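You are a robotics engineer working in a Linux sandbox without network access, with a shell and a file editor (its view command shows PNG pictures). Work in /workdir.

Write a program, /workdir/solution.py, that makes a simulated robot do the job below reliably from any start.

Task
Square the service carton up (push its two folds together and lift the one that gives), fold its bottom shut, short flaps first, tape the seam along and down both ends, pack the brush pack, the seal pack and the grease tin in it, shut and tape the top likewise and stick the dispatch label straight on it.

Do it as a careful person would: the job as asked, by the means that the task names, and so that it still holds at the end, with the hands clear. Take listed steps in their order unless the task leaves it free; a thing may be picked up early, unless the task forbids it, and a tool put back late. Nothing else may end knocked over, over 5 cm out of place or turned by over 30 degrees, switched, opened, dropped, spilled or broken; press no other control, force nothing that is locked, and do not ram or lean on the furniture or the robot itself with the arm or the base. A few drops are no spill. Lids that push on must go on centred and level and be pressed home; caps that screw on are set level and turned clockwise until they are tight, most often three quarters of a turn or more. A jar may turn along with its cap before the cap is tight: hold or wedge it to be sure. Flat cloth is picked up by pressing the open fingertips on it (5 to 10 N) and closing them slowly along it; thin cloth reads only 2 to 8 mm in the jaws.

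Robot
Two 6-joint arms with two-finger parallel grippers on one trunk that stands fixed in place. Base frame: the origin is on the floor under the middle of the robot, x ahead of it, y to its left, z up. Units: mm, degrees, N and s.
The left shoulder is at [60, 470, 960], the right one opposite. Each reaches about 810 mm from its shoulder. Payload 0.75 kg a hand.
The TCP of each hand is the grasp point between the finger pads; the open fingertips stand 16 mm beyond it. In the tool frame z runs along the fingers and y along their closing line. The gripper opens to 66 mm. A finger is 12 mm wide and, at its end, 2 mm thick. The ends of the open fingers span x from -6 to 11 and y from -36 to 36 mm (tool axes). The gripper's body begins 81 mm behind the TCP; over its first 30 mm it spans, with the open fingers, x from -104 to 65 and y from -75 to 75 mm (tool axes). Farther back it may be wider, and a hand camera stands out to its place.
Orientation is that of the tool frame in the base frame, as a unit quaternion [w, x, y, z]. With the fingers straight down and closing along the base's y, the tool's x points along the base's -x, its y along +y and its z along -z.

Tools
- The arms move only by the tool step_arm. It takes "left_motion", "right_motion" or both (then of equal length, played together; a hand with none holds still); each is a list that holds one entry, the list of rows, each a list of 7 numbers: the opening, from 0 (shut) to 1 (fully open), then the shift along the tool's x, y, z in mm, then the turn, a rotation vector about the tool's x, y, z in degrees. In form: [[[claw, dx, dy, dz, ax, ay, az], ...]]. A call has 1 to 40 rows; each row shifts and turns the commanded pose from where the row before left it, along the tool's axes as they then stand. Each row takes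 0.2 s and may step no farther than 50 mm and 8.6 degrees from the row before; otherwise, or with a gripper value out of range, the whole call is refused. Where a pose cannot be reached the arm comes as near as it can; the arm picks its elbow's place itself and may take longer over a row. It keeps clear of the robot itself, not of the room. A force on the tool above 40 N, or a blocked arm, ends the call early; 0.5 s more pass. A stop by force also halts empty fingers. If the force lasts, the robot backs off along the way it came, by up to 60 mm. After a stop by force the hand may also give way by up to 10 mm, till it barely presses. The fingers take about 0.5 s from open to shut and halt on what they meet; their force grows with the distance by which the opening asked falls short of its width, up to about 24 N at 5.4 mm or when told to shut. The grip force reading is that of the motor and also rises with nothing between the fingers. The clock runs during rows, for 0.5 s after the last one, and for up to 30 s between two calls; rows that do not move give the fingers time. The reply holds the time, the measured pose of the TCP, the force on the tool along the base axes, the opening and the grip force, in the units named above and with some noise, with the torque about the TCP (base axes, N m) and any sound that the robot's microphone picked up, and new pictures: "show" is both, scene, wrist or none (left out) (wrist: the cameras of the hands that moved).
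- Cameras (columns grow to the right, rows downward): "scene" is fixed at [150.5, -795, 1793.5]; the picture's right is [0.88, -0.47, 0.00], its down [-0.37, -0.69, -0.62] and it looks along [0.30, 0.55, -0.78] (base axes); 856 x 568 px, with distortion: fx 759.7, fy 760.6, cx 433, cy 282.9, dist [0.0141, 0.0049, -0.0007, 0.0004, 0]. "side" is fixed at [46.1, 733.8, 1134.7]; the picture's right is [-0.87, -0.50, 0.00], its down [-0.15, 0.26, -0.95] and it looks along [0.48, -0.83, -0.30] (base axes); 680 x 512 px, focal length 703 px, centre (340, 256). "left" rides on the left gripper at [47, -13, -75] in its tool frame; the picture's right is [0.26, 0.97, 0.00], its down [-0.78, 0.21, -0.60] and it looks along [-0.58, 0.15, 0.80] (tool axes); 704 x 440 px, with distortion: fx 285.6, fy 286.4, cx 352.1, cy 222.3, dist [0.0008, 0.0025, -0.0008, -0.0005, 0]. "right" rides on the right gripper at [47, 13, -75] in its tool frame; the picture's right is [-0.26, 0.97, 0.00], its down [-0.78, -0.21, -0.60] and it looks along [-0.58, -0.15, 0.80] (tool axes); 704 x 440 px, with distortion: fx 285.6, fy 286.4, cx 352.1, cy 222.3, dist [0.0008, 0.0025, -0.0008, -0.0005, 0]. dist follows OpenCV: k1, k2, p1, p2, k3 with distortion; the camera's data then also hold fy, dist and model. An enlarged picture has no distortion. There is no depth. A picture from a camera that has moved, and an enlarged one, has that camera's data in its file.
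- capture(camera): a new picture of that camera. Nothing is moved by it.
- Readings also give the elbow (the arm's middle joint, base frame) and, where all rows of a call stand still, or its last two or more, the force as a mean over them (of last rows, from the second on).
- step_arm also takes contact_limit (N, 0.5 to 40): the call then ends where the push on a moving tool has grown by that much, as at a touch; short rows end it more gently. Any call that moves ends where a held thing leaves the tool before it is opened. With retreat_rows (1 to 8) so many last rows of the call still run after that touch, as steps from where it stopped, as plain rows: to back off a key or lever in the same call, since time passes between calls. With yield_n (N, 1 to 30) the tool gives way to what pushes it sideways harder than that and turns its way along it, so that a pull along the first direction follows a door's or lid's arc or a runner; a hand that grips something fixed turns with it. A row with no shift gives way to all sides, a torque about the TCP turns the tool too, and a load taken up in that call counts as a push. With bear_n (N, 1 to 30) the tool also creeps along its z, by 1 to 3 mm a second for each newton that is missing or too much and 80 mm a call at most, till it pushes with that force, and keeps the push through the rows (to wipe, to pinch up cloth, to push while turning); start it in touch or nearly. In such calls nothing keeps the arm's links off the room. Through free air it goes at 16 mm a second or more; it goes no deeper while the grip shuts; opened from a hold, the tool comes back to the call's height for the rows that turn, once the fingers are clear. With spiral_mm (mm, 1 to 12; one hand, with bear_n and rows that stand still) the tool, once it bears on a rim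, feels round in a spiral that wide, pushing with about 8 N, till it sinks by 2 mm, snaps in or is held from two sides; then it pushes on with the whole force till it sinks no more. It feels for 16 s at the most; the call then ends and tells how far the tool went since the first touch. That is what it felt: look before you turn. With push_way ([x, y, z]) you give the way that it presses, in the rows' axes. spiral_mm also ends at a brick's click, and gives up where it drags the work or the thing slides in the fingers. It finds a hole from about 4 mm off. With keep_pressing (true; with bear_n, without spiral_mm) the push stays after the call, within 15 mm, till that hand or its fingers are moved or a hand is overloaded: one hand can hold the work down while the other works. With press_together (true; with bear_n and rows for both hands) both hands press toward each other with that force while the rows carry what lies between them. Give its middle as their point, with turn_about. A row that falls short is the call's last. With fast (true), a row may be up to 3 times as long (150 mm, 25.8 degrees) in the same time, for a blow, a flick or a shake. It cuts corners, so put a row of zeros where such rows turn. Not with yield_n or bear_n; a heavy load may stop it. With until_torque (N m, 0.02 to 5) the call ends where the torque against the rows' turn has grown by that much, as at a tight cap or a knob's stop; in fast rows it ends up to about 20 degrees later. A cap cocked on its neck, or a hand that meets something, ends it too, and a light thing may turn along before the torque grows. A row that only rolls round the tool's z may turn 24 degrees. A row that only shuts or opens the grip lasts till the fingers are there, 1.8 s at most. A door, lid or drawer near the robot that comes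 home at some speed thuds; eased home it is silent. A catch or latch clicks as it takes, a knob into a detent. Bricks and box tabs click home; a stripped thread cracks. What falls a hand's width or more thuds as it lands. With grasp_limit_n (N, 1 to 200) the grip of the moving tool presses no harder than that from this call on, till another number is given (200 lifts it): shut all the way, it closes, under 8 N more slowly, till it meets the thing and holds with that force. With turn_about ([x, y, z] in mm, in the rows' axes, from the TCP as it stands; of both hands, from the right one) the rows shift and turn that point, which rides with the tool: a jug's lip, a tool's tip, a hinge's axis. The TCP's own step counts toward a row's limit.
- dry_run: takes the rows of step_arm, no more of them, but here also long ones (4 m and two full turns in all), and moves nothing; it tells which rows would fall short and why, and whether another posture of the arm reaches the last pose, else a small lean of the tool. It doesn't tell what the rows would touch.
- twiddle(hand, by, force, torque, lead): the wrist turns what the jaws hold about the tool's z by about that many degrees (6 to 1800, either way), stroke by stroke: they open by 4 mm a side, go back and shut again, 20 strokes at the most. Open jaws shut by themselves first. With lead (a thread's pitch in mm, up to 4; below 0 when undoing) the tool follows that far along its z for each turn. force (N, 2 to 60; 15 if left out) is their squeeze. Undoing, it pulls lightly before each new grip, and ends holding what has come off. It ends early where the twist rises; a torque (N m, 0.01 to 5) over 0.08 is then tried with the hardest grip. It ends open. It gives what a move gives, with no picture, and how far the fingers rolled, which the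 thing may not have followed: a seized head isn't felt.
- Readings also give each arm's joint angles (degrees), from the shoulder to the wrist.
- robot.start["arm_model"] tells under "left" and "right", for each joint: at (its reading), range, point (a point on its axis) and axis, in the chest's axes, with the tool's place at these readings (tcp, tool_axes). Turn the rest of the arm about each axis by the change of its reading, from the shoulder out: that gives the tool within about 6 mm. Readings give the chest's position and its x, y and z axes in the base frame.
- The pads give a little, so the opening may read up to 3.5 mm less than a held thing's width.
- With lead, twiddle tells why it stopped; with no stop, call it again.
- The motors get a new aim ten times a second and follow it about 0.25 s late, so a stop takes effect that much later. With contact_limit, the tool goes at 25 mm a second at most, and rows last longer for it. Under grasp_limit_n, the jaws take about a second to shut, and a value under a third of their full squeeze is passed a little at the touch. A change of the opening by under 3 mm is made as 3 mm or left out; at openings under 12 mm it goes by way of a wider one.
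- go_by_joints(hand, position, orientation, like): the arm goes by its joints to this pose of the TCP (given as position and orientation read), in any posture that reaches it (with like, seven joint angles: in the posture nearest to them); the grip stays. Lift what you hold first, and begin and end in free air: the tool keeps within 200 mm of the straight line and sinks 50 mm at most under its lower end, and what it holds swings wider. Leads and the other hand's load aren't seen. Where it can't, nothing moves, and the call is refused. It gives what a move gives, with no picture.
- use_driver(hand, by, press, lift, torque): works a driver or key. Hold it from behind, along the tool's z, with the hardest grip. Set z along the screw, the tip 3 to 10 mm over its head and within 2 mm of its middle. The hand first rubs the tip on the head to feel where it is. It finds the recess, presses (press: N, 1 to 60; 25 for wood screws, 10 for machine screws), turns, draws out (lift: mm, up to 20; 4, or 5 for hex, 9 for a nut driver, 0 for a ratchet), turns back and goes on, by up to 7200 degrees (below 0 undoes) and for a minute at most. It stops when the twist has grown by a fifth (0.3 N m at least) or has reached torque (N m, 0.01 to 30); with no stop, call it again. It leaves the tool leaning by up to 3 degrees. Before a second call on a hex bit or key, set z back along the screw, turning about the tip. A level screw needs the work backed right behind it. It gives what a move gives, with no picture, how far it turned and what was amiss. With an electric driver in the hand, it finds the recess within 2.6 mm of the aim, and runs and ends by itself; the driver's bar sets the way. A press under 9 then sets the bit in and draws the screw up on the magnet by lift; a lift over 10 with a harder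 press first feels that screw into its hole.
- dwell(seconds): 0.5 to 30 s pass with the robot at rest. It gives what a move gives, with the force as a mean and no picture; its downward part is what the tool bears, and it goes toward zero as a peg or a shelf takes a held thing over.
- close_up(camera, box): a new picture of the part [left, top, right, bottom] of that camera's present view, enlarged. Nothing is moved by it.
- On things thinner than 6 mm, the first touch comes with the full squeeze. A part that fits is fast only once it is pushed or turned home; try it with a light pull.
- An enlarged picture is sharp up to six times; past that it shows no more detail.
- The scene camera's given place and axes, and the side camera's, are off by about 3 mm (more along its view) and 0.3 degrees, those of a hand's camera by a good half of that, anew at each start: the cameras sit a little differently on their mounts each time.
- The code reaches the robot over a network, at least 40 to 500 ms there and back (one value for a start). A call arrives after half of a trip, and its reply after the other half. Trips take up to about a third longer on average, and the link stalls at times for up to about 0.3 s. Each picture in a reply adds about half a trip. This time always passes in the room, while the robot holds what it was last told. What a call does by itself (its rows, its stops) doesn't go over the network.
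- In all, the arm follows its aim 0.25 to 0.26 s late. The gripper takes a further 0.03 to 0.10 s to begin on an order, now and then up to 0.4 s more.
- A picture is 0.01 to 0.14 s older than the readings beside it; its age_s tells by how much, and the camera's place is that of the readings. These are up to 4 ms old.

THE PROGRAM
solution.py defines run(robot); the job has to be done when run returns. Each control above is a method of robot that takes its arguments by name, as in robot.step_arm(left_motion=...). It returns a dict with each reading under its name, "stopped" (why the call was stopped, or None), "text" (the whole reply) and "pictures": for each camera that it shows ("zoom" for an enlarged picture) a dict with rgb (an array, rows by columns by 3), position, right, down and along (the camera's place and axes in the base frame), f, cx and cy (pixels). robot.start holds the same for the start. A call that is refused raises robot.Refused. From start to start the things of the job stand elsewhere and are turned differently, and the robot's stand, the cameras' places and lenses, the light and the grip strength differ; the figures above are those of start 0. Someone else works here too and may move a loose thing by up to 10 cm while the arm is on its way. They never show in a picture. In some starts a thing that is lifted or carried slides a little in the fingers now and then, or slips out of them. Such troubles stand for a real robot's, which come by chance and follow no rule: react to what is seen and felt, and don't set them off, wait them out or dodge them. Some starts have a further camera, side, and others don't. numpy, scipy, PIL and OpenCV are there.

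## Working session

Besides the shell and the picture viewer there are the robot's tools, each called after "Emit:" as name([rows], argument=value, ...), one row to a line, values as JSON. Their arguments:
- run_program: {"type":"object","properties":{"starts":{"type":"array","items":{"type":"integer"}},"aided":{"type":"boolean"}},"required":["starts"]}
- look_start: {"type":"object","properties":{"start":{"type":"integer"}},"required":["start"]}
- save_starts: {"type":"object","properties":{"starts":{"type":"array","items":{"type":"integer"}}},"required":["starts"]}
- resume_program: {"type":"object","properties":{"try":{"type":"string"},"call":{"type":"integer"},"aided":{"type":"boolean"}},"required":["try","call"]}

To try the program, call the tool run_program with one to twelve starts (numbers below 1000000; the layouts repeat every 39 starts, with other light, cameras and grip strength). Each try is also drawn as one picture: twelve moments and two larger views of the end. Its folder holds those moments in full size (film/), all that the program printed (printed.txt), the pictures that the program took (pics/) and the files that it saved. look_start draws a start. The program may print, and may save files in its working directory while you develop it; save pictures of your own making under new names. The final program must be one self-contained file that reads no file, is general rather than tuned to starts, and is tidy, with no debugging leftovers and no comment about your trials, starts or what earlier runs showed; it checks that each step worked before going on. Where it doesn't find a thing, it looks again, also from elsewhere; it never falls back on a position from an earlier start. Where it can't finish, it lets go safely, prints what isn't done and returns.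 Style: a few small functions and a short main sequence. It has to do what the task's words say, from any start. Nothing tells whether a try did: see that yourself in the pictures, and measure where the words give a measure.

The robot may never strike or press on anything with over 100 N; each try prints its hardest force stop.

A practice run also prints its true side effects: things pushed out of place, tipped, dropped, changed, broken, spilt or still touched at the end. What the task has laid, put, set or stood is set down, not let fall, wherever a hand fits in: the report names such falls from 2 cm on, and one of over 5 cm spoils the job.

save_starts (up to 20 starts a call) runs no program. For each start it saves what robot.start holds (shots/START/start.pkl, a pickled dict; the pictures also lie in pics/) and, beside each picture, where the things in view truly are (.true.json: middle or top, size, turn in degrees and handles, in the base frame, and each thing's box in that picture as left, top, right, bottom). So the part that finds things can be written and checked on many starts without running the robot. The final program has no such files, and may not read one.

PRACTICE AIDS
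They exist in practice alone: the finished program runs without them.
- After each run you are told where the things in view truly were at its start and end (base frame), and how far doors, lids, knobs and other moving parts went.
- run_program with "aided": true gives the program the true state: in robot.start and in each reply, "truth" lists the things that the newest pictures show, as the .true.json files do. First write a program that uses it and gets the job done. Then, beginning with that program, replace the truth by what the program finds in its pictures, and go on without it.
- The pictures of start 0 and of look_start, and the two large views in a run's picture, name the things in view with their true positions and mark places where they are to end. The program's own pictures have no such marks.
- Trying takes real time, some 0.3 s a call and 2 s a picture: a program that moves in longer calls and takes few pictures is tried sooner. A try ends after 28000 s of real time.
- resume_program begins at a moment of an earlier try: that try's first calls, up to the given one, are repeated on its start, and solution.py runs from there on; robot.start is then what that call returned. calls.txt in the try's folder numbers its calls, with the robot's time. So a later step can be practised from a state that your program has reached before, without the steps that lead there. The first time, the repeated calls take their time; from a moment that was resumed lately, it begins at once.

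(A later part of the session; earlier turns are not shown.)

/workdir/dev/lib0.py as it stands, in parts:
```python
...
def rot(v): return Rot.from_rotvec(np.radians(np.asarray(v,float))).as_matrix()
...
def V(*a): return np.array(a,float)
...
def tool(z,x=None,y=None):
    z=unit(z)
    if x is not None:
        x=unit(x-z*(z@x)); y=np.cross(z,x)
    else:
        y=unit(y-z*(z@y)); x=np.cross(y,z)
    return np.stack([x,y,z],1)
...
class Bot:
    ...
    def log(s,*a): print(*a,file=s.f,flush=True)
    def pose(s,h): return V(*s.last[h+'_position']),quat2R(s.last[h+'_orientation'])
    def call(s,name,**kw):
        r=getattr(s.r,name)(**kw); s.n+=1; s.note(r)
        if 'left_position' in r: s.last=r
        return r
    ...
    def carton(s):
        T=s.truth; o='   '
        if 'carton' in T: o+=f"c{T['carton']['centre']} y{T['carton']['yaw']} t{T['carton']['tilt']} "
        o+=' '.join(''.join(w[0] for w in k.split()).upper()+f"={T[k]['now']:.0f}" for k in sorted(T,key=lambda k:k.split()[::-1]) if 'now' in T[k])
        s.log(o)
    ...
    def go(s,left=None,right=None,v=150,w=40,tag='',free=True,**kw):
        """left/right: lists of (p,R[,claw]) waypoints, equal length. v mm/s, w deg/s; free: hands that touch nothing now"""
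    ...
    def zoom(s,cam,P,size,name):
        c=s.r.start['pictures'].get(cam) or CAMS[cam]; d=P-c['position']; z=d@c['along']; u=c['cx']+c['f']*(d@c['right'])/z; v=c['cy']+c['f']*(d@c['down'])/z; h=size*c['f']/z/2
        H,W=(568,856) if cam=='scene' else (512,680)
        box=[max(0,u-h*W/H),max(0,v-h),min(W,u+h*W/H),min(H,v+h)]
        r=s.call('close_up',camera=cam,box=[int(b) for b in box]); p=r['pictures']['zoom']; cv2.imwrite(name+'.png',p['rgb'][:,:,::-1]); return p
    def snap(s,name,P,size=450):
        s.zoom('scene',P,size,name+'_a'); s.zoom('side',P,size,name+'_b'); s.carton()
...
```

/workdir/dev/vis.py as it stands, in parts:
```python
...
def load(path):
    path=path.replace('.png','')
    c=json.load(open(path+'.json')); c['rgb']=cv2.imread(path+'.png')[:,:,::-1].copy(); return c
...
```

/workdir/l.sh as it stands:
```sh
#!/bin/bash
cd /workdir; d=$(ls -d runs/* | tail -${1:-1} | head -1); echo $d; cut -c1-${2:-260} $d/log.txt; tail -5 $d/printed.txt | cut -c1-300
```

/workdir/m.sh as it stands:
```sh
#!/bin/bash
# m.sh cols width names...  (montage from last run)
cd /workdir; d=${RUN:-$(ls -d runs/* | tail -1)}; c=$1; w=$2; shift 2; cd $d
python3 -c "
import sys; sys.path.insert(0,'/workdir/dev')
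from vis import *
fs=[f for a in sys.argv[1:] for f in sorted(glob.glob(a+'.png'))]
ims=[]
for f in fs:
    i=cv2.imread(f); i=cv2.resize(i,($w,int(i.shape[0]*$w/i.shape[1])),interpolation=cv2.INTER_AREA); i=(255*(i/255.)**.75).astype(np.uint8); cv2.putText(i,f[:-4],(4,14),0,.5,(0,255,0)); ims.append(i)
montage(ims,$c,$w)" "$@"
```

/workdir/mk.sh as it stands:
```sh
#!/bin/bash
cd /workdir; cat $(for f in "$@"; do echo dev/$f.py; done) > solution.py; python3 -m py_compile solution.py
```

View /tmp/m.png

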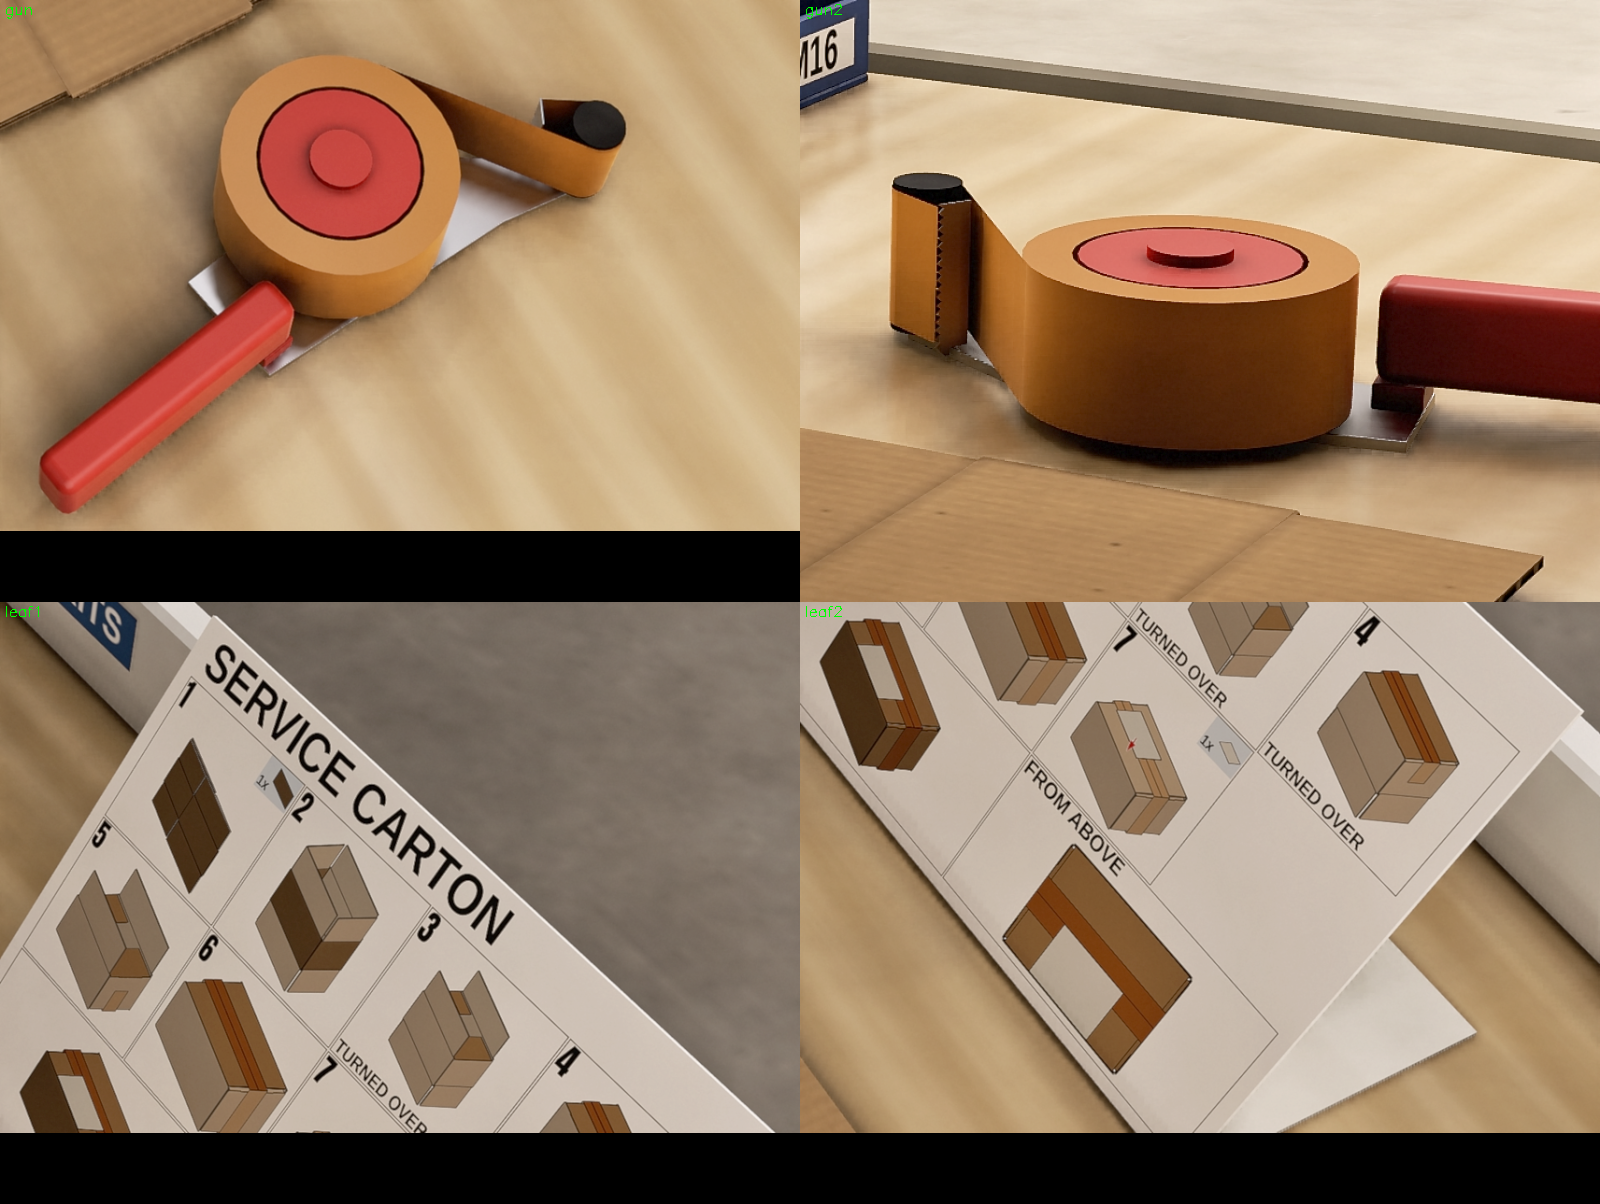

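```bash
cd /workdir; cat > dev/e3.py <<'E'
def tip(p,R,y=0): return (p-R@V(2,y,16),R)
def run(robot):
    b=Bot(robot); c=b.truth['carton']; u=rot([0,0,c['yaw']])@X; n=np.cross(Z,u); o=V(*c['centre'][:2],0)-110*u
    def RL(t): return tool(rot(n*-t)@-Z,x=-n)
    def RR(t): return tool(rot(n*t)@-Z,x=-n)
    def L(s,z,t): return (*tip(o+s*u+z*Z,RL(t)),0)
    def Rr(s,z,t): return (*tip(o+s*u+z*Z,RR(t)),0)
    def pic(n): b.zoom('side',M,480,n); b.carton()
    M=o+185*u+780*Z
    b.go(left=L(-10,860,15),right=Rr(385,860,26))
    b.go(left=L(-10,756,15),right=Rr(385,756,26),v=100)
    b.go(left=L(-10,728,15),v=25,contact_limit=5)
    b.go(right=Rr(385,728,26),v=25,contact_limit=5)
    zl=b.pose('left')[0][2]-L(0,0,15)[0][2]; zr=b.pose('right')[0][2]-Rr(0,0,26)[0][2]
    b.log(zl,zr)
    b.go(left=L(-10,zl-2,15),right=Rr(385,zr,26),v=25,free=False)
    for s,z in [(360,0),(350,0),(345,5),(340,10),(335,15),(330,25),(325,40),(315,60),(300,85),(280,110),(250,130),(220,140),(190,140),(160,130)]:
        b.go(right=Rr(s,zr+z,26+z*.15),v=25,free=False,tag=f'{s},{z}')
        if z in(10,40,110,140): pic(f's_{400-s:03d}')
        else: b.carton()
    b.go(right=Rr(300,960,45),v=60,free=False)
    pic('t1')
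    b.call('dwell',seconds=10)
    pic('t2')
E
./mk.sh lib0 e3
```

```text
(no output)
```

Emit:
run_program(starts=[1], aided=true)

```text
start 1: the program ran to its end; ended at 46 s after 28 calls; force stops 0; side effects: none; picture: runs/013_start1/film.png
truly, at the start (base frame, mm): service carton middle [435.0, -66.0, 742.0], turned -100.0 degrees; brush pack middle [335.0, 120.0, 755.0], turned 16.0 degrees; service carton inside top [391.0, -59.0, 818.0], turned -100.0 degrees; seal pack middle [433.0, 399.0, 753.0], turned -142.0 degrees; grease tin middle [553.0, 334.0, 757.0], turned 23.0 degrees; dispatch label middle [525.0, 218.0, 815.0], turned -91.0 degrees; label feeder middle [551.0, 217.0, 777.0], turned -91.0 degrees; service carton front bottom flap middle [348.0, -51.0, 742.0], turned to 0.0 degrees (shut 90.0, open 0.0); service carton back bottom flap middle [322.0, -199.0, 751.0], turned to 0.0 degrees (shut 90.0, open 0.0); service carton left bottom flap middle [358.0, -17.0, 748.0], turned to 0.0 degrees (shut 90.0, open 0.0); service carton back wall middle [410.0, -214.0, 751.0], turned to 178.0 degrees (shut 90.0, open 0.0); service carton left wall middle [441.0, -32.0, 748.0], turned to 2.0 degrees (shut 90.0, open 0.0); service carton right bottom flap middle [320.0, -234.0, 744.0], turned to -0.0 degrees (shut 90.0, open 0.0); service carton right wall middle [404.0, -249.0, 744.0], turned to 2.0 degrees (shut 90.0, open 0.0); service carton front top flap middle [523.0, -81.0, 742.0], turned to 0.0 degrees (shut 90.0, open 0.0); service carton left top flap middle [525.0, -46.0, 748.0], turned to 0.0 degrees (shut 90.0, open 0.0)
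truly, at the end (base frame, mm): service carton middle [435.0, -66.0, 742.0], turned -100.0 degrees; brush pack middle [335.0, 120.0, 755.0], turned 16.0 degrees; service carton inside top [391.0, -59.0, 818.0], turned -100.0 degrees; seal pack middle [433.0, 399.0, 753.0], turned -142.0 degrees; grease tin middle [553.0, 334.0, 757.0], turned 23.0 degrees; dispatch label middle [525.0, 218.0, 815.0], turned -91.0 degrees; service carton left wall middle [441.0, -32.0, 748.0], turned to 2.0 degrees (shut 90.0, open 0.0); service carton left top flap middle [525.0, -46.0, 748.0], turned to 0.0 degrees (shut 90.0, open 0.0); service carton left bottom flap middle [358.0, -17.0, 748.0], turned to 0.0 degrees (shut 90.0, open 0.0); service carton front top flap middle [523.0, -81.0, 742.0], turned to 0.0 degrees (shut 90.0, open 0.0); service carton front bottom flap middle [348.0, -51.0, 742.0], turned to 0.0 degrees (shut 90.0, open 0.0); label feeder middle [551.0, 217.0, 777.0], turned -91.0 degrees; service carton back wall middle [410.0, -214.0, 751.0], turned to 178.0 degrees (shut 90.0, open 0.0); service carton right top flap middle [488.0, -263.0, 744.0], turned to -0.0 degrees (shut 90.0, open 0.0); service carton right bottom flap middle [320.0, -234.0, 744.0], turned to -0.0 degrees (shut 90.0, open 0.0); service carton back top flap middle [497.0, -229.0, 751.0], turned to 0.0 degrees (shut 90.0, open 0.0)
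truly, parts that move: service carton front bottom flap turns from 90 (shut) to 0 (open) degrees: 0 at the start, 0 to 0 on the way, 0 at the end; service carton back bottom flap turns from 90 (shut) to 0 (open) degrees: 0 at the start, 0 to 0 on the way, 0 at the end; service carton left bottom flap turns from 90 (shut) to 0 (open) degrees: 0 at the start, 0 to 0 on the way, 0 at the end; service carton back wall turns from 90 (shut) to 0 (open) degrees: 178 at the start, 178 to 178 on the way, 178 at the end; service carton left wall turns from 90 (shut) to 0 (open) degrees: 2 at the start, 2 to 2 on the way, 2 at the end; service carton right bottom flap turns from 90 (shut) to 0 (open) degrees: -0 at the start, -0 to -0 on the way, -0 at the end; service carton right wall turns from 90 (shut) to 0 (open) degrees: 2 at the start, 2 to 2 on the way, 2 at the end; service carton front top flap turns from 90 (shut) to 0 (open) degrees: 0 at the start, 0 to 0 on the way, 0 at the end
```

```bash
cd /workdir; ./l.sh 1 200; ./m.sh 4 400 's_*' 't?'
```

```text
runs/013_start1
#1  t3 L p[457.2  56.1 872.7] e[-1.3  0.2 -2.8] r0.6 F[-9.4  9.1 -0.2] w0.0 R p[ 386.  -341.1  873.1] e[-2.   3.  -1.3] r0.8 F[1.7 0.3 3.3] w0.0
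#2  t5 L p[460.3  56.3 770.7] e[ 1.8  0.4 -0.8] r0.2 F[ 3.3 -2.6  2.6] w0.0 R p[ 387.1 -346.   769.6] e[-0.9 -1.9 -0.8] r0.7 F[-1.4 -1.   3.2] w0.0
#3  t6 L p[460.1  55.9 755.1] e[ 1.6 -0.  11.6] r0.6 F[ 3.3 -2.5  1.8] w0.0 STOP stopped in row 6 (left hand): the force on the tool changed by as much as was asked; the commanded pose now li
#4  t8 R p[ 387.1 -344.7  764.2] e[-0.9 -0.6 21.8] r0.6 F[ 5.3  0.9 -3.1] w0.0 STOP stopped in row 3 (right hand): the force on the tool changed by as much as was asked; the commanded pose now l
739.645186779375 749.8192952592134
#5  t9 L p[460.1  56.  755.1] e[1.6 0.1 2. ] r0.6 F[ 6.6 -3.7  8.6] w0.0 R p[ 387.3 -344.9  764.2] e[-0.7 -0.8  0. ] r0.4 F[ 4.1 -0.4 -5. ] w0.0
#6 360,0 t10 R p[ 392.  -320.3  765.7] e[-0.3 -0.8  1.5] r0.6 F[-4.8 -2.2  3.2] w0.0
   c[435.0, -66.0, 742.0] y-100.0 t0 BBF=0 LBF=0 RBF=-0 BTF=0 FTF=0 LTF=0 RTF=-0 BW=178 LW=2 RW=2
#7 350,0 t11 R p[ 393.6 -311.2  765.8] e[-0.5 -1.6  1.6] r0.7 F[-5.7 -1.4  2.1] w0.0
   c[435.0, -66.0, 742.0] y-100.0 t0 BBF=0 LBF=0 RBF=-0 BTF=0 FTF=0 LTF=0 RTF=-0 BW=178 LW=2 RW=2
#8 345,5 t12 R p[ 393.3 -304.8  770.2] e[-1.6  0.1  1.1] r0.3 F[-1.6 -0.6 -4.9] w0.0
   c[435.0, -66.0, 742.0] y-100.0 t0 BBF=0 LBF=0 RBF=-0 BTF=0 FTF=0 LTF=0 RTF=-0 BW=178 LW=2 RW=2
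#9 340,10 t13 R p[ 394.1 -300.2  774.4] e[-1.6 -0.1  0.4] r0.4 F[-1.2  0.3 -5.8] w0.0
   c[435.0, -66.0, 742.0] y-100.0 t0 BBF=0 LBF=0 RBF=-0 BTF=0 FTF=0 LTF=0 RTF=-0 BW=178 LW=2 RW=2
#11 335,15 t14 R p[ 395.1 -295.3  779.3] e[-1.5  0.1  0.4] r0.5 F[-0.2 -1.  -5.2] w0.0
   c[435.0, -66.0, 742.0] y-100.0 t0 BBF=0 LBF=0 RBF=-0 BTF=0 FTF=0 LTF=0 RTF=-0 BW=178 LW=2 RW=2
#12 330,25 t16 R p[ 396.5 -290.6  789.8] e[-0.9  0.2  1.1] r0.7 F[-0.2 -0.8 -4.6] w0.0
   c[435.0, -66.0, 742.0] y-100.0 t0 BBF=0 LBF=0 RBF=-0 BTF=0 FTF=0 LTF=0 RTF=-0 BW=178 LW=2 RW=2
#13 325,40 t17 R p[ 397.4 -287.4  804.6] e[-0.8 -1.   1.2] r0.3 F[ 5.8  1.9 -4.1] w0.0
   c[435.0, -66.0, 742.0] y-100.0 t0 BBF=0 LBF=0 RBF=-0 BTF=0 FTF=0 LTF=0 RTF=-0 BW=178 LW=2 RW=2
#15 315,60 t19 R p[ 398.8 -279.1  823.8] e[-1.  -1.8  0.9] r0.5 F[-0.9 -0.9 -6.4] w0.0
   c[435.0, -66.0, 742.0] y-100.0 t0 BBF=0 LBF=0 RBF=-0 BTF=0 FTF=0 LTF=0 RTF=-0 BW=178 LW=2 RW=2
#16 300,85 t21 R p[ 400.2 -263.6  847.9] e[-2.  -0.3  0.6] r0.3 F[-1.2  0.5 -5.3] w0.0
   c[435.0, -66.0, 742.0] y-100.0 t0 BBF=0 LBF=0 RBF=-0 BTF=0 FTF=0 LTF=0 RTF=-0 BW=178 LW=2 RW=2
#17 280,110 t23 R p[ 403.1 -245.   871.9] e[-2.5 -0.6  0.3] r0.5 F[ 0.2 -1.3 -5.2] w0.0
   c[435.0, -66.0, 742.0] y-100.0 t0 FBF=0 LBF=0 RBF=-0 BTF=0 FTF=0 LTF=0 RTF=-0 BW=178 LW=2 RW=2
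#19 250,130 t25 R p[ 408.2 -215.5  891.6] e[-2.5 -0.   0.6] r0.7 F[ 1.  -0.1 -4.1] w0.0
   c[435.0, -66.0, 742.0] y-100.0 t0 BBF=0 FBF=0 LBF=0 BTF=0 FTF=0 LTF=0 RTF=-0 BW=178 LW=2 RW=2
#20 220,140 t27 R p[ 413.4 -186.9  899.8] e[-2.4 -0.7 -0.9] r0.9 F[-5.9 -3.2  1. ] w0.0
   c[435.0, -66.0, 742.0] y-100.0 t0 BBF=0 FBF=0 LBF=0 BTF=0 FTF=0 LTF=0 RTF=-0 BW=178 LW=2 RW=2
#22 190,140 t29 R p[ 419.4 -158.1  898.5] e[-1.6 -1.4 -2.2] r1.1 F[-5.7 -3.8  0.5] w0.0
   c[435.0, -66.0, 742.0] y-100.0 t0 BBF=0 FBF=0 LBF=0 BTF=0 FTF=0 LTF=0 BW=178 LW=2 RW=2
#24 160,130 t32 R p[ 424.4 -128.7  888.7] e[-1.9 -1.9 -2.3] r1.2 F[-5.6 -3.6  0.9] w0.0
   c[435.0, -66.0, 742.0] y-100.0 t0 BBF=0 FBF=0 LBF=0 BTF=0 FTF=0 LTF=0 BW=178 LW=2 RW=2
#25  t35 R p[ 398.8 -265.1  971.1] e[-3.2 -0.5 -0.2] r0.4 F[ 7.   2.6 -1. ] w0.0
   c[435.0, -66.0, 742.0] y-100.0 t0 FBF=0 LBF=0 BTF=0 FTF=0 LTF=0 RTF=-0 BW=178 LW=2 RW=2
   c[435.0, -66.0, 742.0] y-100.0 t0 FBF=0 LBF=0 RBF=-0 FTF=0 LTF=0 RTF=-0 BW=178 LW=2 RW=2
```

View /tmp/m.png

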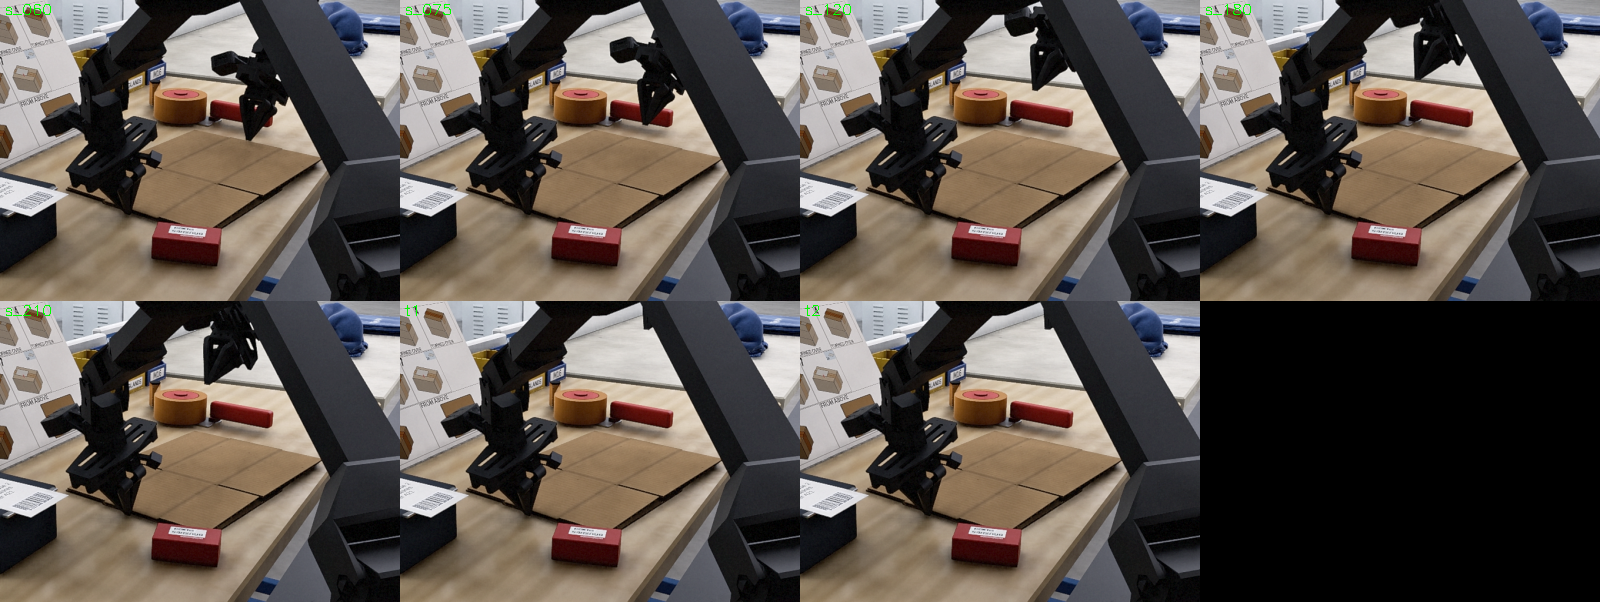

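```bash
cd /workdir; grep -n "" runs/013_start1/calls.txt | head -8 | cut -c1-300; python3 - <<'E'
import pickle
s=pickle.load(open('shots/1/start.pkl','rb')); print(s.keys())
E
```

```text
1:1 2.6 s step_arm
2:2 4.6 s step_arm
3:3 6.5 s step_arm
4:4 7.8 s step_arm
5:5 8.6 s step_arm
6:6 10.2 s step_arm
7:7 11.2 s step_arm
8:8 12.3 s step_arm
dict_keys(['stopped', 'text', 'time_s', 'left_position', 'left_orientation', 'left_wrist_force', 'left_moment', 'left_width', 'left_grasp_force', 'left_joint angles', 'left_elbow', 'right_position', 'right_orientation', 'right_wrist_force', 'right_moment', 'right_width', 'right_grasp_force', 'right_joint angles', 'right_elbow', 'chest position', 'chest axes', 'pictures', 'arm_model'])
```

```bash
cd /workdir; sed -i 's/Rr(385/Rr(395/g; s/right=Rr(395,728,26),v=25,contact_limit=5/right=Rr(395,728,26),v=25,contact_limit=8/' dev/e3.py; ./mk.sh lib0 e3
```

```text
(no output)
```

Emit:
run_program(starts=[1], aided=true)

```text
start 1: the program ran to its end; ended at 55 s after 28 calls; force stops 6, the hardest at 40 N; side effects: sk label feed is still touched; picture: runs/014_start1/film.png
truly, at the start (base frame, mm): service carton middle [435.0, -66.0, 742.0], turned -100.0 degrees; brush pack middle [335.0, 120.0, 755.0], turned 16.0 degrees; service carton inside top [391.0, -59.0, 818.0], turned -100.0 degrees; seal pack middle [433.0, 399.0, 753.0], turned -142.0 degrees; grease tin middle [553.0, 334.0, 757.0], turned 23.0 degrees; dispatch label middle [525.0, 218.0, 815.0], turned -91.0 degrees; label feeder middle [551.0, 217.0, 777.0], turned -91.0 degrees; service carton front bottom flap middle [348.0, -51.0, 742.0], turned to 0.0 degrees (shut 90.0, open 0.0); service carton back bottom flap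 middle [322.0, -199.0, 751.0], turned to 0.0 degrees (shut 90.0, open 0.0); service carton left bottom flap middle [358.0, -17.0, 748.0], turned to 0.0 degrees (shut 90.0, open 0.0); service carton back wall middle [410.0, -214.0, 751.0], turned to 178.0 degrees (shut 90.0, open 0.0); service carton left wall middle [441.0, -32.0, 748.0], turned to 2.0 degrees (shut 90.0, open 0.0); service carton right bottom flap middle [320.0, -234.0, 744.0], turned to -0.0 degrees (shut 90.0, open 0.0); service carton right wall middle [404.0, -249.0, 744.0], turned to 2.0 degrees (shut 90.0, open 0.0); service carton front top flap middle [523.0, -81.0, 742.0], turned to 0.0 degrees (shut 90.0, open 0.0); service carton left top flap middle [525.0, -46.0, 748.0], turned to 0.0 degrees (shut 90.0, open 0.0)
truly, at the end (base frame, mm): service carton middle [496.0, 24.0, 742.0], turned -98.0 degrees; brush pack middle [331.0, 133.0, 755.0], turned 32.0 degrees; service carton inside top [452.0, 30.0, 819.0], turned -98.0 degrees; seal pack middle [433.0, 399.0, 753.0], turned -142.0 degrees; grease tin middle [553.0, 334.0, 757.0], turned 23.0 degrees; dispatch label middle [530.0, 234.0, 815.0], turned -96.0 degrees; service carton left wall middle [500.0, 59.0, 748.0], turned to 2.0 degrees (shut 90.0, open 0.0); label feeder middle [556.0, 231.0, 777.0], turned -96.0 degrees; service carton left top flap middle [585.0, 47.0, 748.0], turned to 0.2 degrees (shut 90.0, open 0.0); service carton left bottom flap middle [416.0, 70.0, 748.0], turned to 0.2 degrees (shut 90.0, open 0.0); service carton front top flap middle [584.0, 12.0, 742.0], turned to -0.0 degrees (shut 90.0, open 0.0); service carton front bottom flap middle [408.0, 36.0, 742.0], turned to 0.1 degrees (shut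 90.0, open 0.0); service carton right bottom flap middle [387.0, -148.0, 744.0], turned to -0.1 degrees (shut 90.0, open 0.0); service carton right wall middle [471.0, -160.0, 744.0], turned to 2.0 degrees (shut 90.0, open 0.0); service carton back wall middle [476.0, -125.0, 751.0], turned to 178.0 degrees (shut 90.0, open 0.0); service carton back bottom flap middle [388.0, -113.0, 751.0], turned to 0.5 degrees (shut 90.0, open 0.0)
truly, parts that move: service carton front bottom flap turns from 90 (shut) to 0 (open) degrees: 0 at the start, -0.1 to 0.1 on the way, 0.1 at the end; service carton back bottom flap turns from 90 (shut) to 0 (open) degrees: 0 at the start, 0 to 0.5 on the way, 0.5 at the end; service carton left bottom flap turns from 90 (shut) to 0 (open) degrees: 0 at the start, 0 to 0.2 on the way, 0.2 at the end; service carton back wall turns from 90 (shut) to 0 (open) degrees: 178 at the start, 178 to 178 on the way, 178 at the end; service carton left wall turns from 90 (shut) to 0 (open) degrees: 2 at the start, 2 to 2 on the way, 2 at the end; service carton right bottom flap turns from 90 (shut) to 0 (open) degrees: -0 at the start, -0.1 to -0 on the way, -0.1 at the end; service carton right wall turns from 90 (shut) to 0 (open) degrees: 2 at the start, 2 to 2 on the way, 2 at the end; service carton front top flap turns from 90 (shut) to 0 (open) degrees: 0 at the start, 0 to 0.1 on the way, -0 at the end
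```

```bash
cd /workdir; ./l.sh 1 130; ./m.sh 4 400 's_*' 't?'
```

```text
runs/014_start1
#1  t3 L p[457.2  56.1 872.8] e[-1.3  0.2 -2.7] r0.5 F[-9.4  9.1 -0.2] w0.0 R p[ 384.1 -350.8  872.8] e[-2.2  3.1 -1.6] r0.8 F[1.7
#2  t4 L p[459.8  56.2 771.1] e[ 1.3  0.3 -0.4] r0.2 F[ 3.3 -2.5  2.5] w0.0 R p[ 387.5 -355.6  771.4] e[ 1.2 -1.7  1. ] r0.5 F[ 0.
#3  t6 L p[458.4  55.2 755.1] e[-0.1 -0.7 11.6] r0.4 F[-1.5  1.3  2.6] w0.0 STOP stopped in row 6 (left hand): the force on the to
#4  t8 R p[ 390.3 -351.7  752.7] e[ 4.   2.2 10.3] r0.7 F[0.3 0.8 2.3] w0.0 STOP stopped in row 6 (right hand): the force on the t
739.745186779375 738.3192952592134
#5  t9 L p[458.8  55.3 755.1] e[ 0.3 -0.6  1.9] r0.1 F[ 2.6 -0.6 10.9] w0.0 R p[ 387.  -353.3  752.4] e[ 0.7  0.6 -0.3] r0.2 F[ 5.
#6 360,0 t11 R p[ 395.9 -327.2  752.4] e[ 3.6 -7.7 -0.3] r1.1 F[ -9.6 -15.5  16.1] w0.0
   c[436.0, -64.0, 742.0] y-100.0 t0 FBF=0 LBF=0 RBF=-0 BTF=0 FTF=0 LTF=0 RTF=-0 BW=178 LW=2 RW=2
#7 350,0 t12 R p[ 397.  -324.4  752.5] e[  2.9 -14.8  -0.2] r1.0 F[-15.9 -24.6  21.5] w0.0
   c[436.0, -61.0, 742.0] y-100.0 t0 FBF=0 LBF=0 RBF=-0 BTF=0 FTF=0 LTF=0 RTF=-0 BW=178 LW=2 RW=2
#8 345,5 t13 R p[ 397.9 -320.1  753.6] e[  3.  -15.2  -4. ] r1.4 F[ -4.5 -18.2  -1.9] w0.0
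   c[439.0, -57.0, 742.0] y-100.0 t0 FBF=0 LBF=0 RBF=-0 BTF=0 FTF=0 LTF=0 RTF=-0 BW=178 LW=2 RW=2
#9 340,10 t14 R p[ 398.7 -316.3  754.9] e[  3.  -16.2  -7.6] r1.8 F[ -0.2 -19.7  -4.7] w0.0
   c[441.0, -54.0, 743.0] y-100.0 t0 FBF=0 LBF=0 RBF=-0 BTF=0 FTF=0 LTF=0 RTF=-0 BW=178 LW=2 RW=2
#11 335,15 t16 R p[ 399.3 -314.2  757.8] e[  2.7 -18.8  -9.6] r2.2 F[ -4.4 -22.1  -6.2] w0.0
   c[442.0, -52.0, 743.0] y-101.0 t1 FBF=0 LBF=0 RBF=-0 BTF=0 FTF=0 LTF=0 RTF=-0 BW=178 LW=2 RW=2
#12 330,25 t17 R p[ 399.3 -309.6  766.3] e[  1.9 -18.8 -10.9] r2.2 F[  0.9 -24.5  -4.8] w0.0
   c[444.0, -48.0, 746.0] y-101.0 t2 FBF=0 LBF=0 RBF=-0 BTF=0 FTF=0 LTF=0 RTF=-0 BW=178 LW=2 RW=2
#13 325,40 t18 R p[ 399.3 -308.   781.3] e[  1.1 -21.6 -10.6] r2.3 F[  1.8 -22.9  -3.4] w0.0
   c[445.0, -46.0, 751.0] y-101.0 t5 FBF=0 LBF=0 RBF=-0 BTF=0 FTF=0 LTF=0 RTF=-0 BW=178 LW=2 RW=2
#15 315,60 t20 R p[ 401.2 -302.5  800.6] e[  1.4 -25.2 -10.8] r2.6 F[ -4.7 -32.6  -0.4] w0.0
   c[447.0, -43.0, 757.0] y-101.0 t8 FBF=0 LBF=0 RBF=-0 BTF=0 FTF=0 LTF=0 RTF=-0 BW=178 LW=2 RW=2
#16 300,85 t22 R p[ 414.2 -302.6  821.9] e[ 12.  -39.3 -13.9] r4.8 F[ 2.5 -3.   1.9] w0.0 STOP stopped in row 6 (right hand): the 
   c[452.0, -41.0, 762.0] y-99.0 t11 FBF=0 LBF=0 RBF=-0 BTF=0 FTF=0 LTF=0 RTF=-0 BW=178 LW=2 RW=2
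#17 280,110 t25 R p[ 424.4 -288.6  853.8] e[ 18.8 -44.2  -6.3] r5.3 F[ 1.8 -0.7  1. ] w0.0 STOP stopped in row 15 (right hand): th
   c[457.0, -32.0, 772.0] y-98.0 t16 FBF=0 LBF=0 RBF=-0 BTF=0 FTF=0 LTF=0 RTF=-0 BW=178 LW=2 RW=2
#19 250,130 t29 R p[ 442.  -276.9  877.5] e[ 31.3 -61.4  -2. ] r8.1 F[ 1.4 -0.2  0.3] w0.0 STOP stopped in row 15 (right hand): th
   c[464.0, -25.0, 780.0] y-95.0 t20 FBF=0 LBF=0 RBF=-0 BTF=0 FTF=0 LTF=0 RTF=-0 BW=178 LW=2 RW=2
#20 220,140 t33 R p[ 452.5 -254.1  887.9] e[ 36.7 -67.9  -1.3] r8.9 F[ 0.1 -0.5 -0.6] w0.0 STOP stopped in row 18 (right hand): th
   c[476.0, -5.0, 783.0] y-95.0 t22 FBF=0 LBF=0 RBF=-0 FTF=0 LTF=0 RTF=-0 BW=178 LW=2 RW=2
#22 190,140 t38 R p[ 463.2 -229.6  893.2] e[ 42.2 -72.9   4. ] r9.4 F[ 0.1  0.  -0.9] w0.0 STOP stopped in row 18 (right hand): th
   c[488.0, 16.0, 785.0] y-96.0 t23 FBF=-0 LBF=0 RBF=-0 FTF=0 LTF=0 RTF=-0 BW=178 LW=2 RW=2
#24 160,130 t42 R p[ 473.6 -209.5  889.5] e[ 47.3 -82.7  10. ] r9.8 F[ 2.8 -0.1  0.5] w0.0 STOP stopped in row 17 (right hand): th
   c[500.0, 36.0, 785.0] y-96.0 t23 FBF=-0 LBF=0 RBF=-0 FTF=0 LTF=0 RTF=-0 BW=178 LW=2 RW=2
#25  t44 R p[ 400.2 -263.5  970.5] e[-1.8  1.1 -0.8] r0.5 F[ 7.9  2.5 -1.2] w0.0
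   c[496.0, 24.0, 742.0] y-98.0 t0 BBF=0 FBF=0 LBF=0 RBF=-0 FTF=-0 LTF=0 BW=178 LW=2 RW=2
   c[496.0, 24.0, 742.0] y-98.0 t0 BBF=0 FBF=0 LBF=0 RBF=-0 FTF=-0 LTF=0 BW=178 LW=2 RW=2
```

View /tmp/m.png

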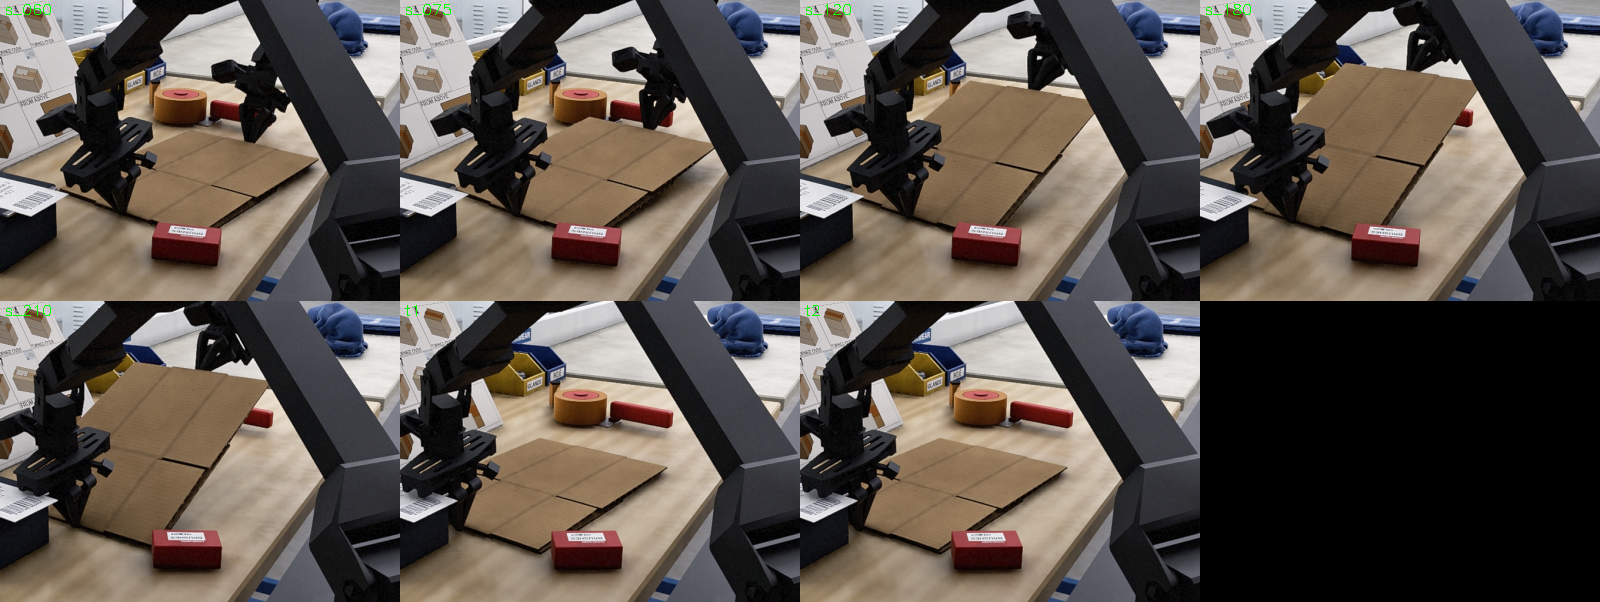

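```bash
cd /workdir
cat > dev/e3.py <<'E'
def tip(p,R,y=0): return (p-R@V(2,y,16),R)
def run(robot):
    b=Bot(robot); c=b.truth['carton']; u=rot([0,0,c['yaw']])@X; n=np.cross(Z,u); o=V(*c['centre'][:2],0)-110*u-25*n
    def RL(t): return tool(rot(n*-t)@-Z,x=n)
    def RR(t): return tool(rot(n*t)@-Z,x=-n)
    def L(s,z,t): return (*tip(o+s*u+z*Z,RL(t)),0)
    def Rr(s,z,t): return (*tip(o+s*u+z*Z,RR(t)),0)
    def st():
        T=b.truth; b.log('    ',T['carton']['centre'],T['carton']['tilt'],[T[k]['now'] for k in T if 'wall' in k])
    M=o+185*u+780*Z; TL=33
    b.go(left=L(-20,880,TL),right=Rr(395,860,33))
    b.go(left=L(-20,756,TL),right=Rr(395,756,33),v=100)
    b.go(left=L(-20,728,TL),v=25,contact_limit=8)
    b.go(right=Rr(395,728,33),v=25,contact_limit=8)
    zl=b.pose('left')[0][2]-L(0,0,TL)[0][2]; zr=b.pose('right')[0][2]-Rr(0,0,33)[0][2]
    b.log(zl,zr)
    for t,z in [(8,1),(33,1),(33,3),(33,5),(33,7),(33,9)]:
        b.log('case',t,z)
        b.go(left=L(-20,zl-1,TL),right=Rr(395,zr+z,t),v=40)
        b.go(left=L(12,zl-1,TL),right=Rr(352,zr+z,t),v=25,free=False); st()
        b.go(left=L(14,zl-1,TL),right=Rr(348,zr+z+18,t),v=15,free=False); st()
        if max(b.truth[k]['now']%176 for k in b.truth if k in('left wall','right wall'))>2.5: break
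        b.go(left=L(12,zl-1,TL),right=Rr(352,zr+z,t),v=25,free=False)
        b.go(left=L(-20,zl-1,TL),right=Rr(395,zr+z,t),v=40,free=False)
    b.snap('s',M,480)
E
./mk.sh lib0 e3
```

```text
(no output)
```

Emit:
run_program(starts=[1], aided=true)

```text
start 1: the program ran to its end; ended at 64 s after 36 calls; force stops 0; side effects: sk carton left is still touched; picture: runs/015_start1/film.png
truly, at the start (base frame, mm): service carton middle [435.0, -66.0, 742.0], turned -100.0 degrees; brush pack middle [335.0, 120.0, 755.0], turned 16.0 degrees; service carton inside top [391.0, -59.0, 818.0], turned -100.0 degrees; seal pack middle [433.0, 399.0, 753.0], turned -142.0 degrees; grease tin middle [553.0, 334.0, 757.0], turned 23.0 degrees; dispatch label middle [525.0, 218.0, 815.0], turned -91.0 degrees; label feeder middle [551.0, 217.0, 777.0], turned -91.0 degrees; service carton front bottom flap middle [348.0, -51.0, 742.0], turned to 0.0 degrees (shut 90.0, open 0.0); service carton back bottom flap middle [322.0, -199.0, 751.0], turned to 0.0 degrees (shut 90.0, open 0.0); service carton left bottom flap middle [358.0, -17.0, 748.0], turned to 0.0 degrees (shut 90.0, open 0.0); service carton back wall middle [410.0, -214.0, 751.0], turned to 178.0 degrees (shut 90.0, open 0.0); service carton left wall middle [441.0, -32.0, 748.0], turned to 2.0 degrees (shut 90.0, open 0.0); service carton right bottom flap middle [320.0, -234.0, 744.0], turned to -0.0 degrees (shut 90.0, open 0.0); service carton right wall middle [404.0, -249.0, 744.0], turned to 2.0 degrees (shut 90.0, open 0.0); service carton front top flap middle [523.0, -81.0, 742.0], turned to 0.0 degrees (shut 90.0, open 0.0); service carton left top flap middle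 [525.0, -46.0, 748.0], turned to 0.0 degrees (shut 90.0, open 0.0)
truly, at the end (base frame, mm): service carton middle [446.0, -37.0, 742.0], turned -101.0 degrees; brush pack middle [335.0, 120.0, 755.0], turned 16.0 degrees; service carton inside top [402.0, -28.0, 818.0], turned -101.0 degrees; seal pack middle [433.0, 399.0, 753.0], turned -142.0 degrees; grease tin middle [553.0, 334.0, 757.0], turned 23.0 degrees; dispatch label middle [525.0, 218.0, 815.0], turned -91.0 degrees; service carton left wall middle [453.0, -3.0, 748.0], turned to 2.0 degrees (shut 90.0, open 0.0); service carton left bottom flap middle [369.0, 14.0, 748.0], turned to 0.0 degrees (shut 90.0, open 0.0); service carton front bottom flap middle [359.0, -20.0, 742.0], turned to 0.0 degrees (shut 90.0, open 0.0); service carton left top flap middle [536.0, -19.0, 748.0], turned to 0.0 degrees (shut 90.0, open 0.0); service carton right wall middle [409.0, -219.0, 744.0], turned to 2.0 degrees (shut 90.0, open 0.0); service carton right bottom flap middle [326.0, -202.0, 744.0], turned to -0.0 degrees (shut 90.0, open 0.0); service carton front top flap middle [533.0, -55.0, 742.0], turned to 0.0 degrees (shut 90.0, open 0.0); service carton right top flap middle [492.0, -235.0, 744.0], turned to -0.0 degrees (shut 90.0, open 0.0); label feeder middle [551.0, 217.0, 777.0], turned -91.0 degrees; service carton back wall middle [416.0, -184.0, 751.0], turned to 178.0 degrees (shut 90.0, open 0.0)
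truly, parts that move: service carton front bottom flap turns from 90 (shut) to 0 (open) degrees: 0 at the start, 0 to 0 on the way, 0 at the end; service carton back bottom flap turns from 90 (shut) to 0 (open) degrees: 0 at the start, 0 to 0 on the way, 0 at the end; service carton left bottom flap turns from 90 (shut) to 0 (open) degrees: 0 at the start, 0 to 0 on the way, 0 at the end; service carton back wall turns from 90 (shut) to 0 (open) degrees: 178 at the start, 178 to 178 on the way, 178 at the end; service carton left wall turns from 90 (shut) to 0 (open) degrees: 2 at the start, 2 to 2.1 on the way, 2 at the end; service carton right bottom flap turns from 90 (shut) to 0 (open) degrees: -0 at the start, -0 to -0 on the way, -0 at the end; service carton right wall turns from 90 (shut) to 0 (open) degrees: 2 at the start, 2 to 2 on the way, 2 at the end; service carton front top flap turns from 90 (shut) to 0 (open) degrees: 0 at the start, 0 to 0 on the way, 0 at the end
```

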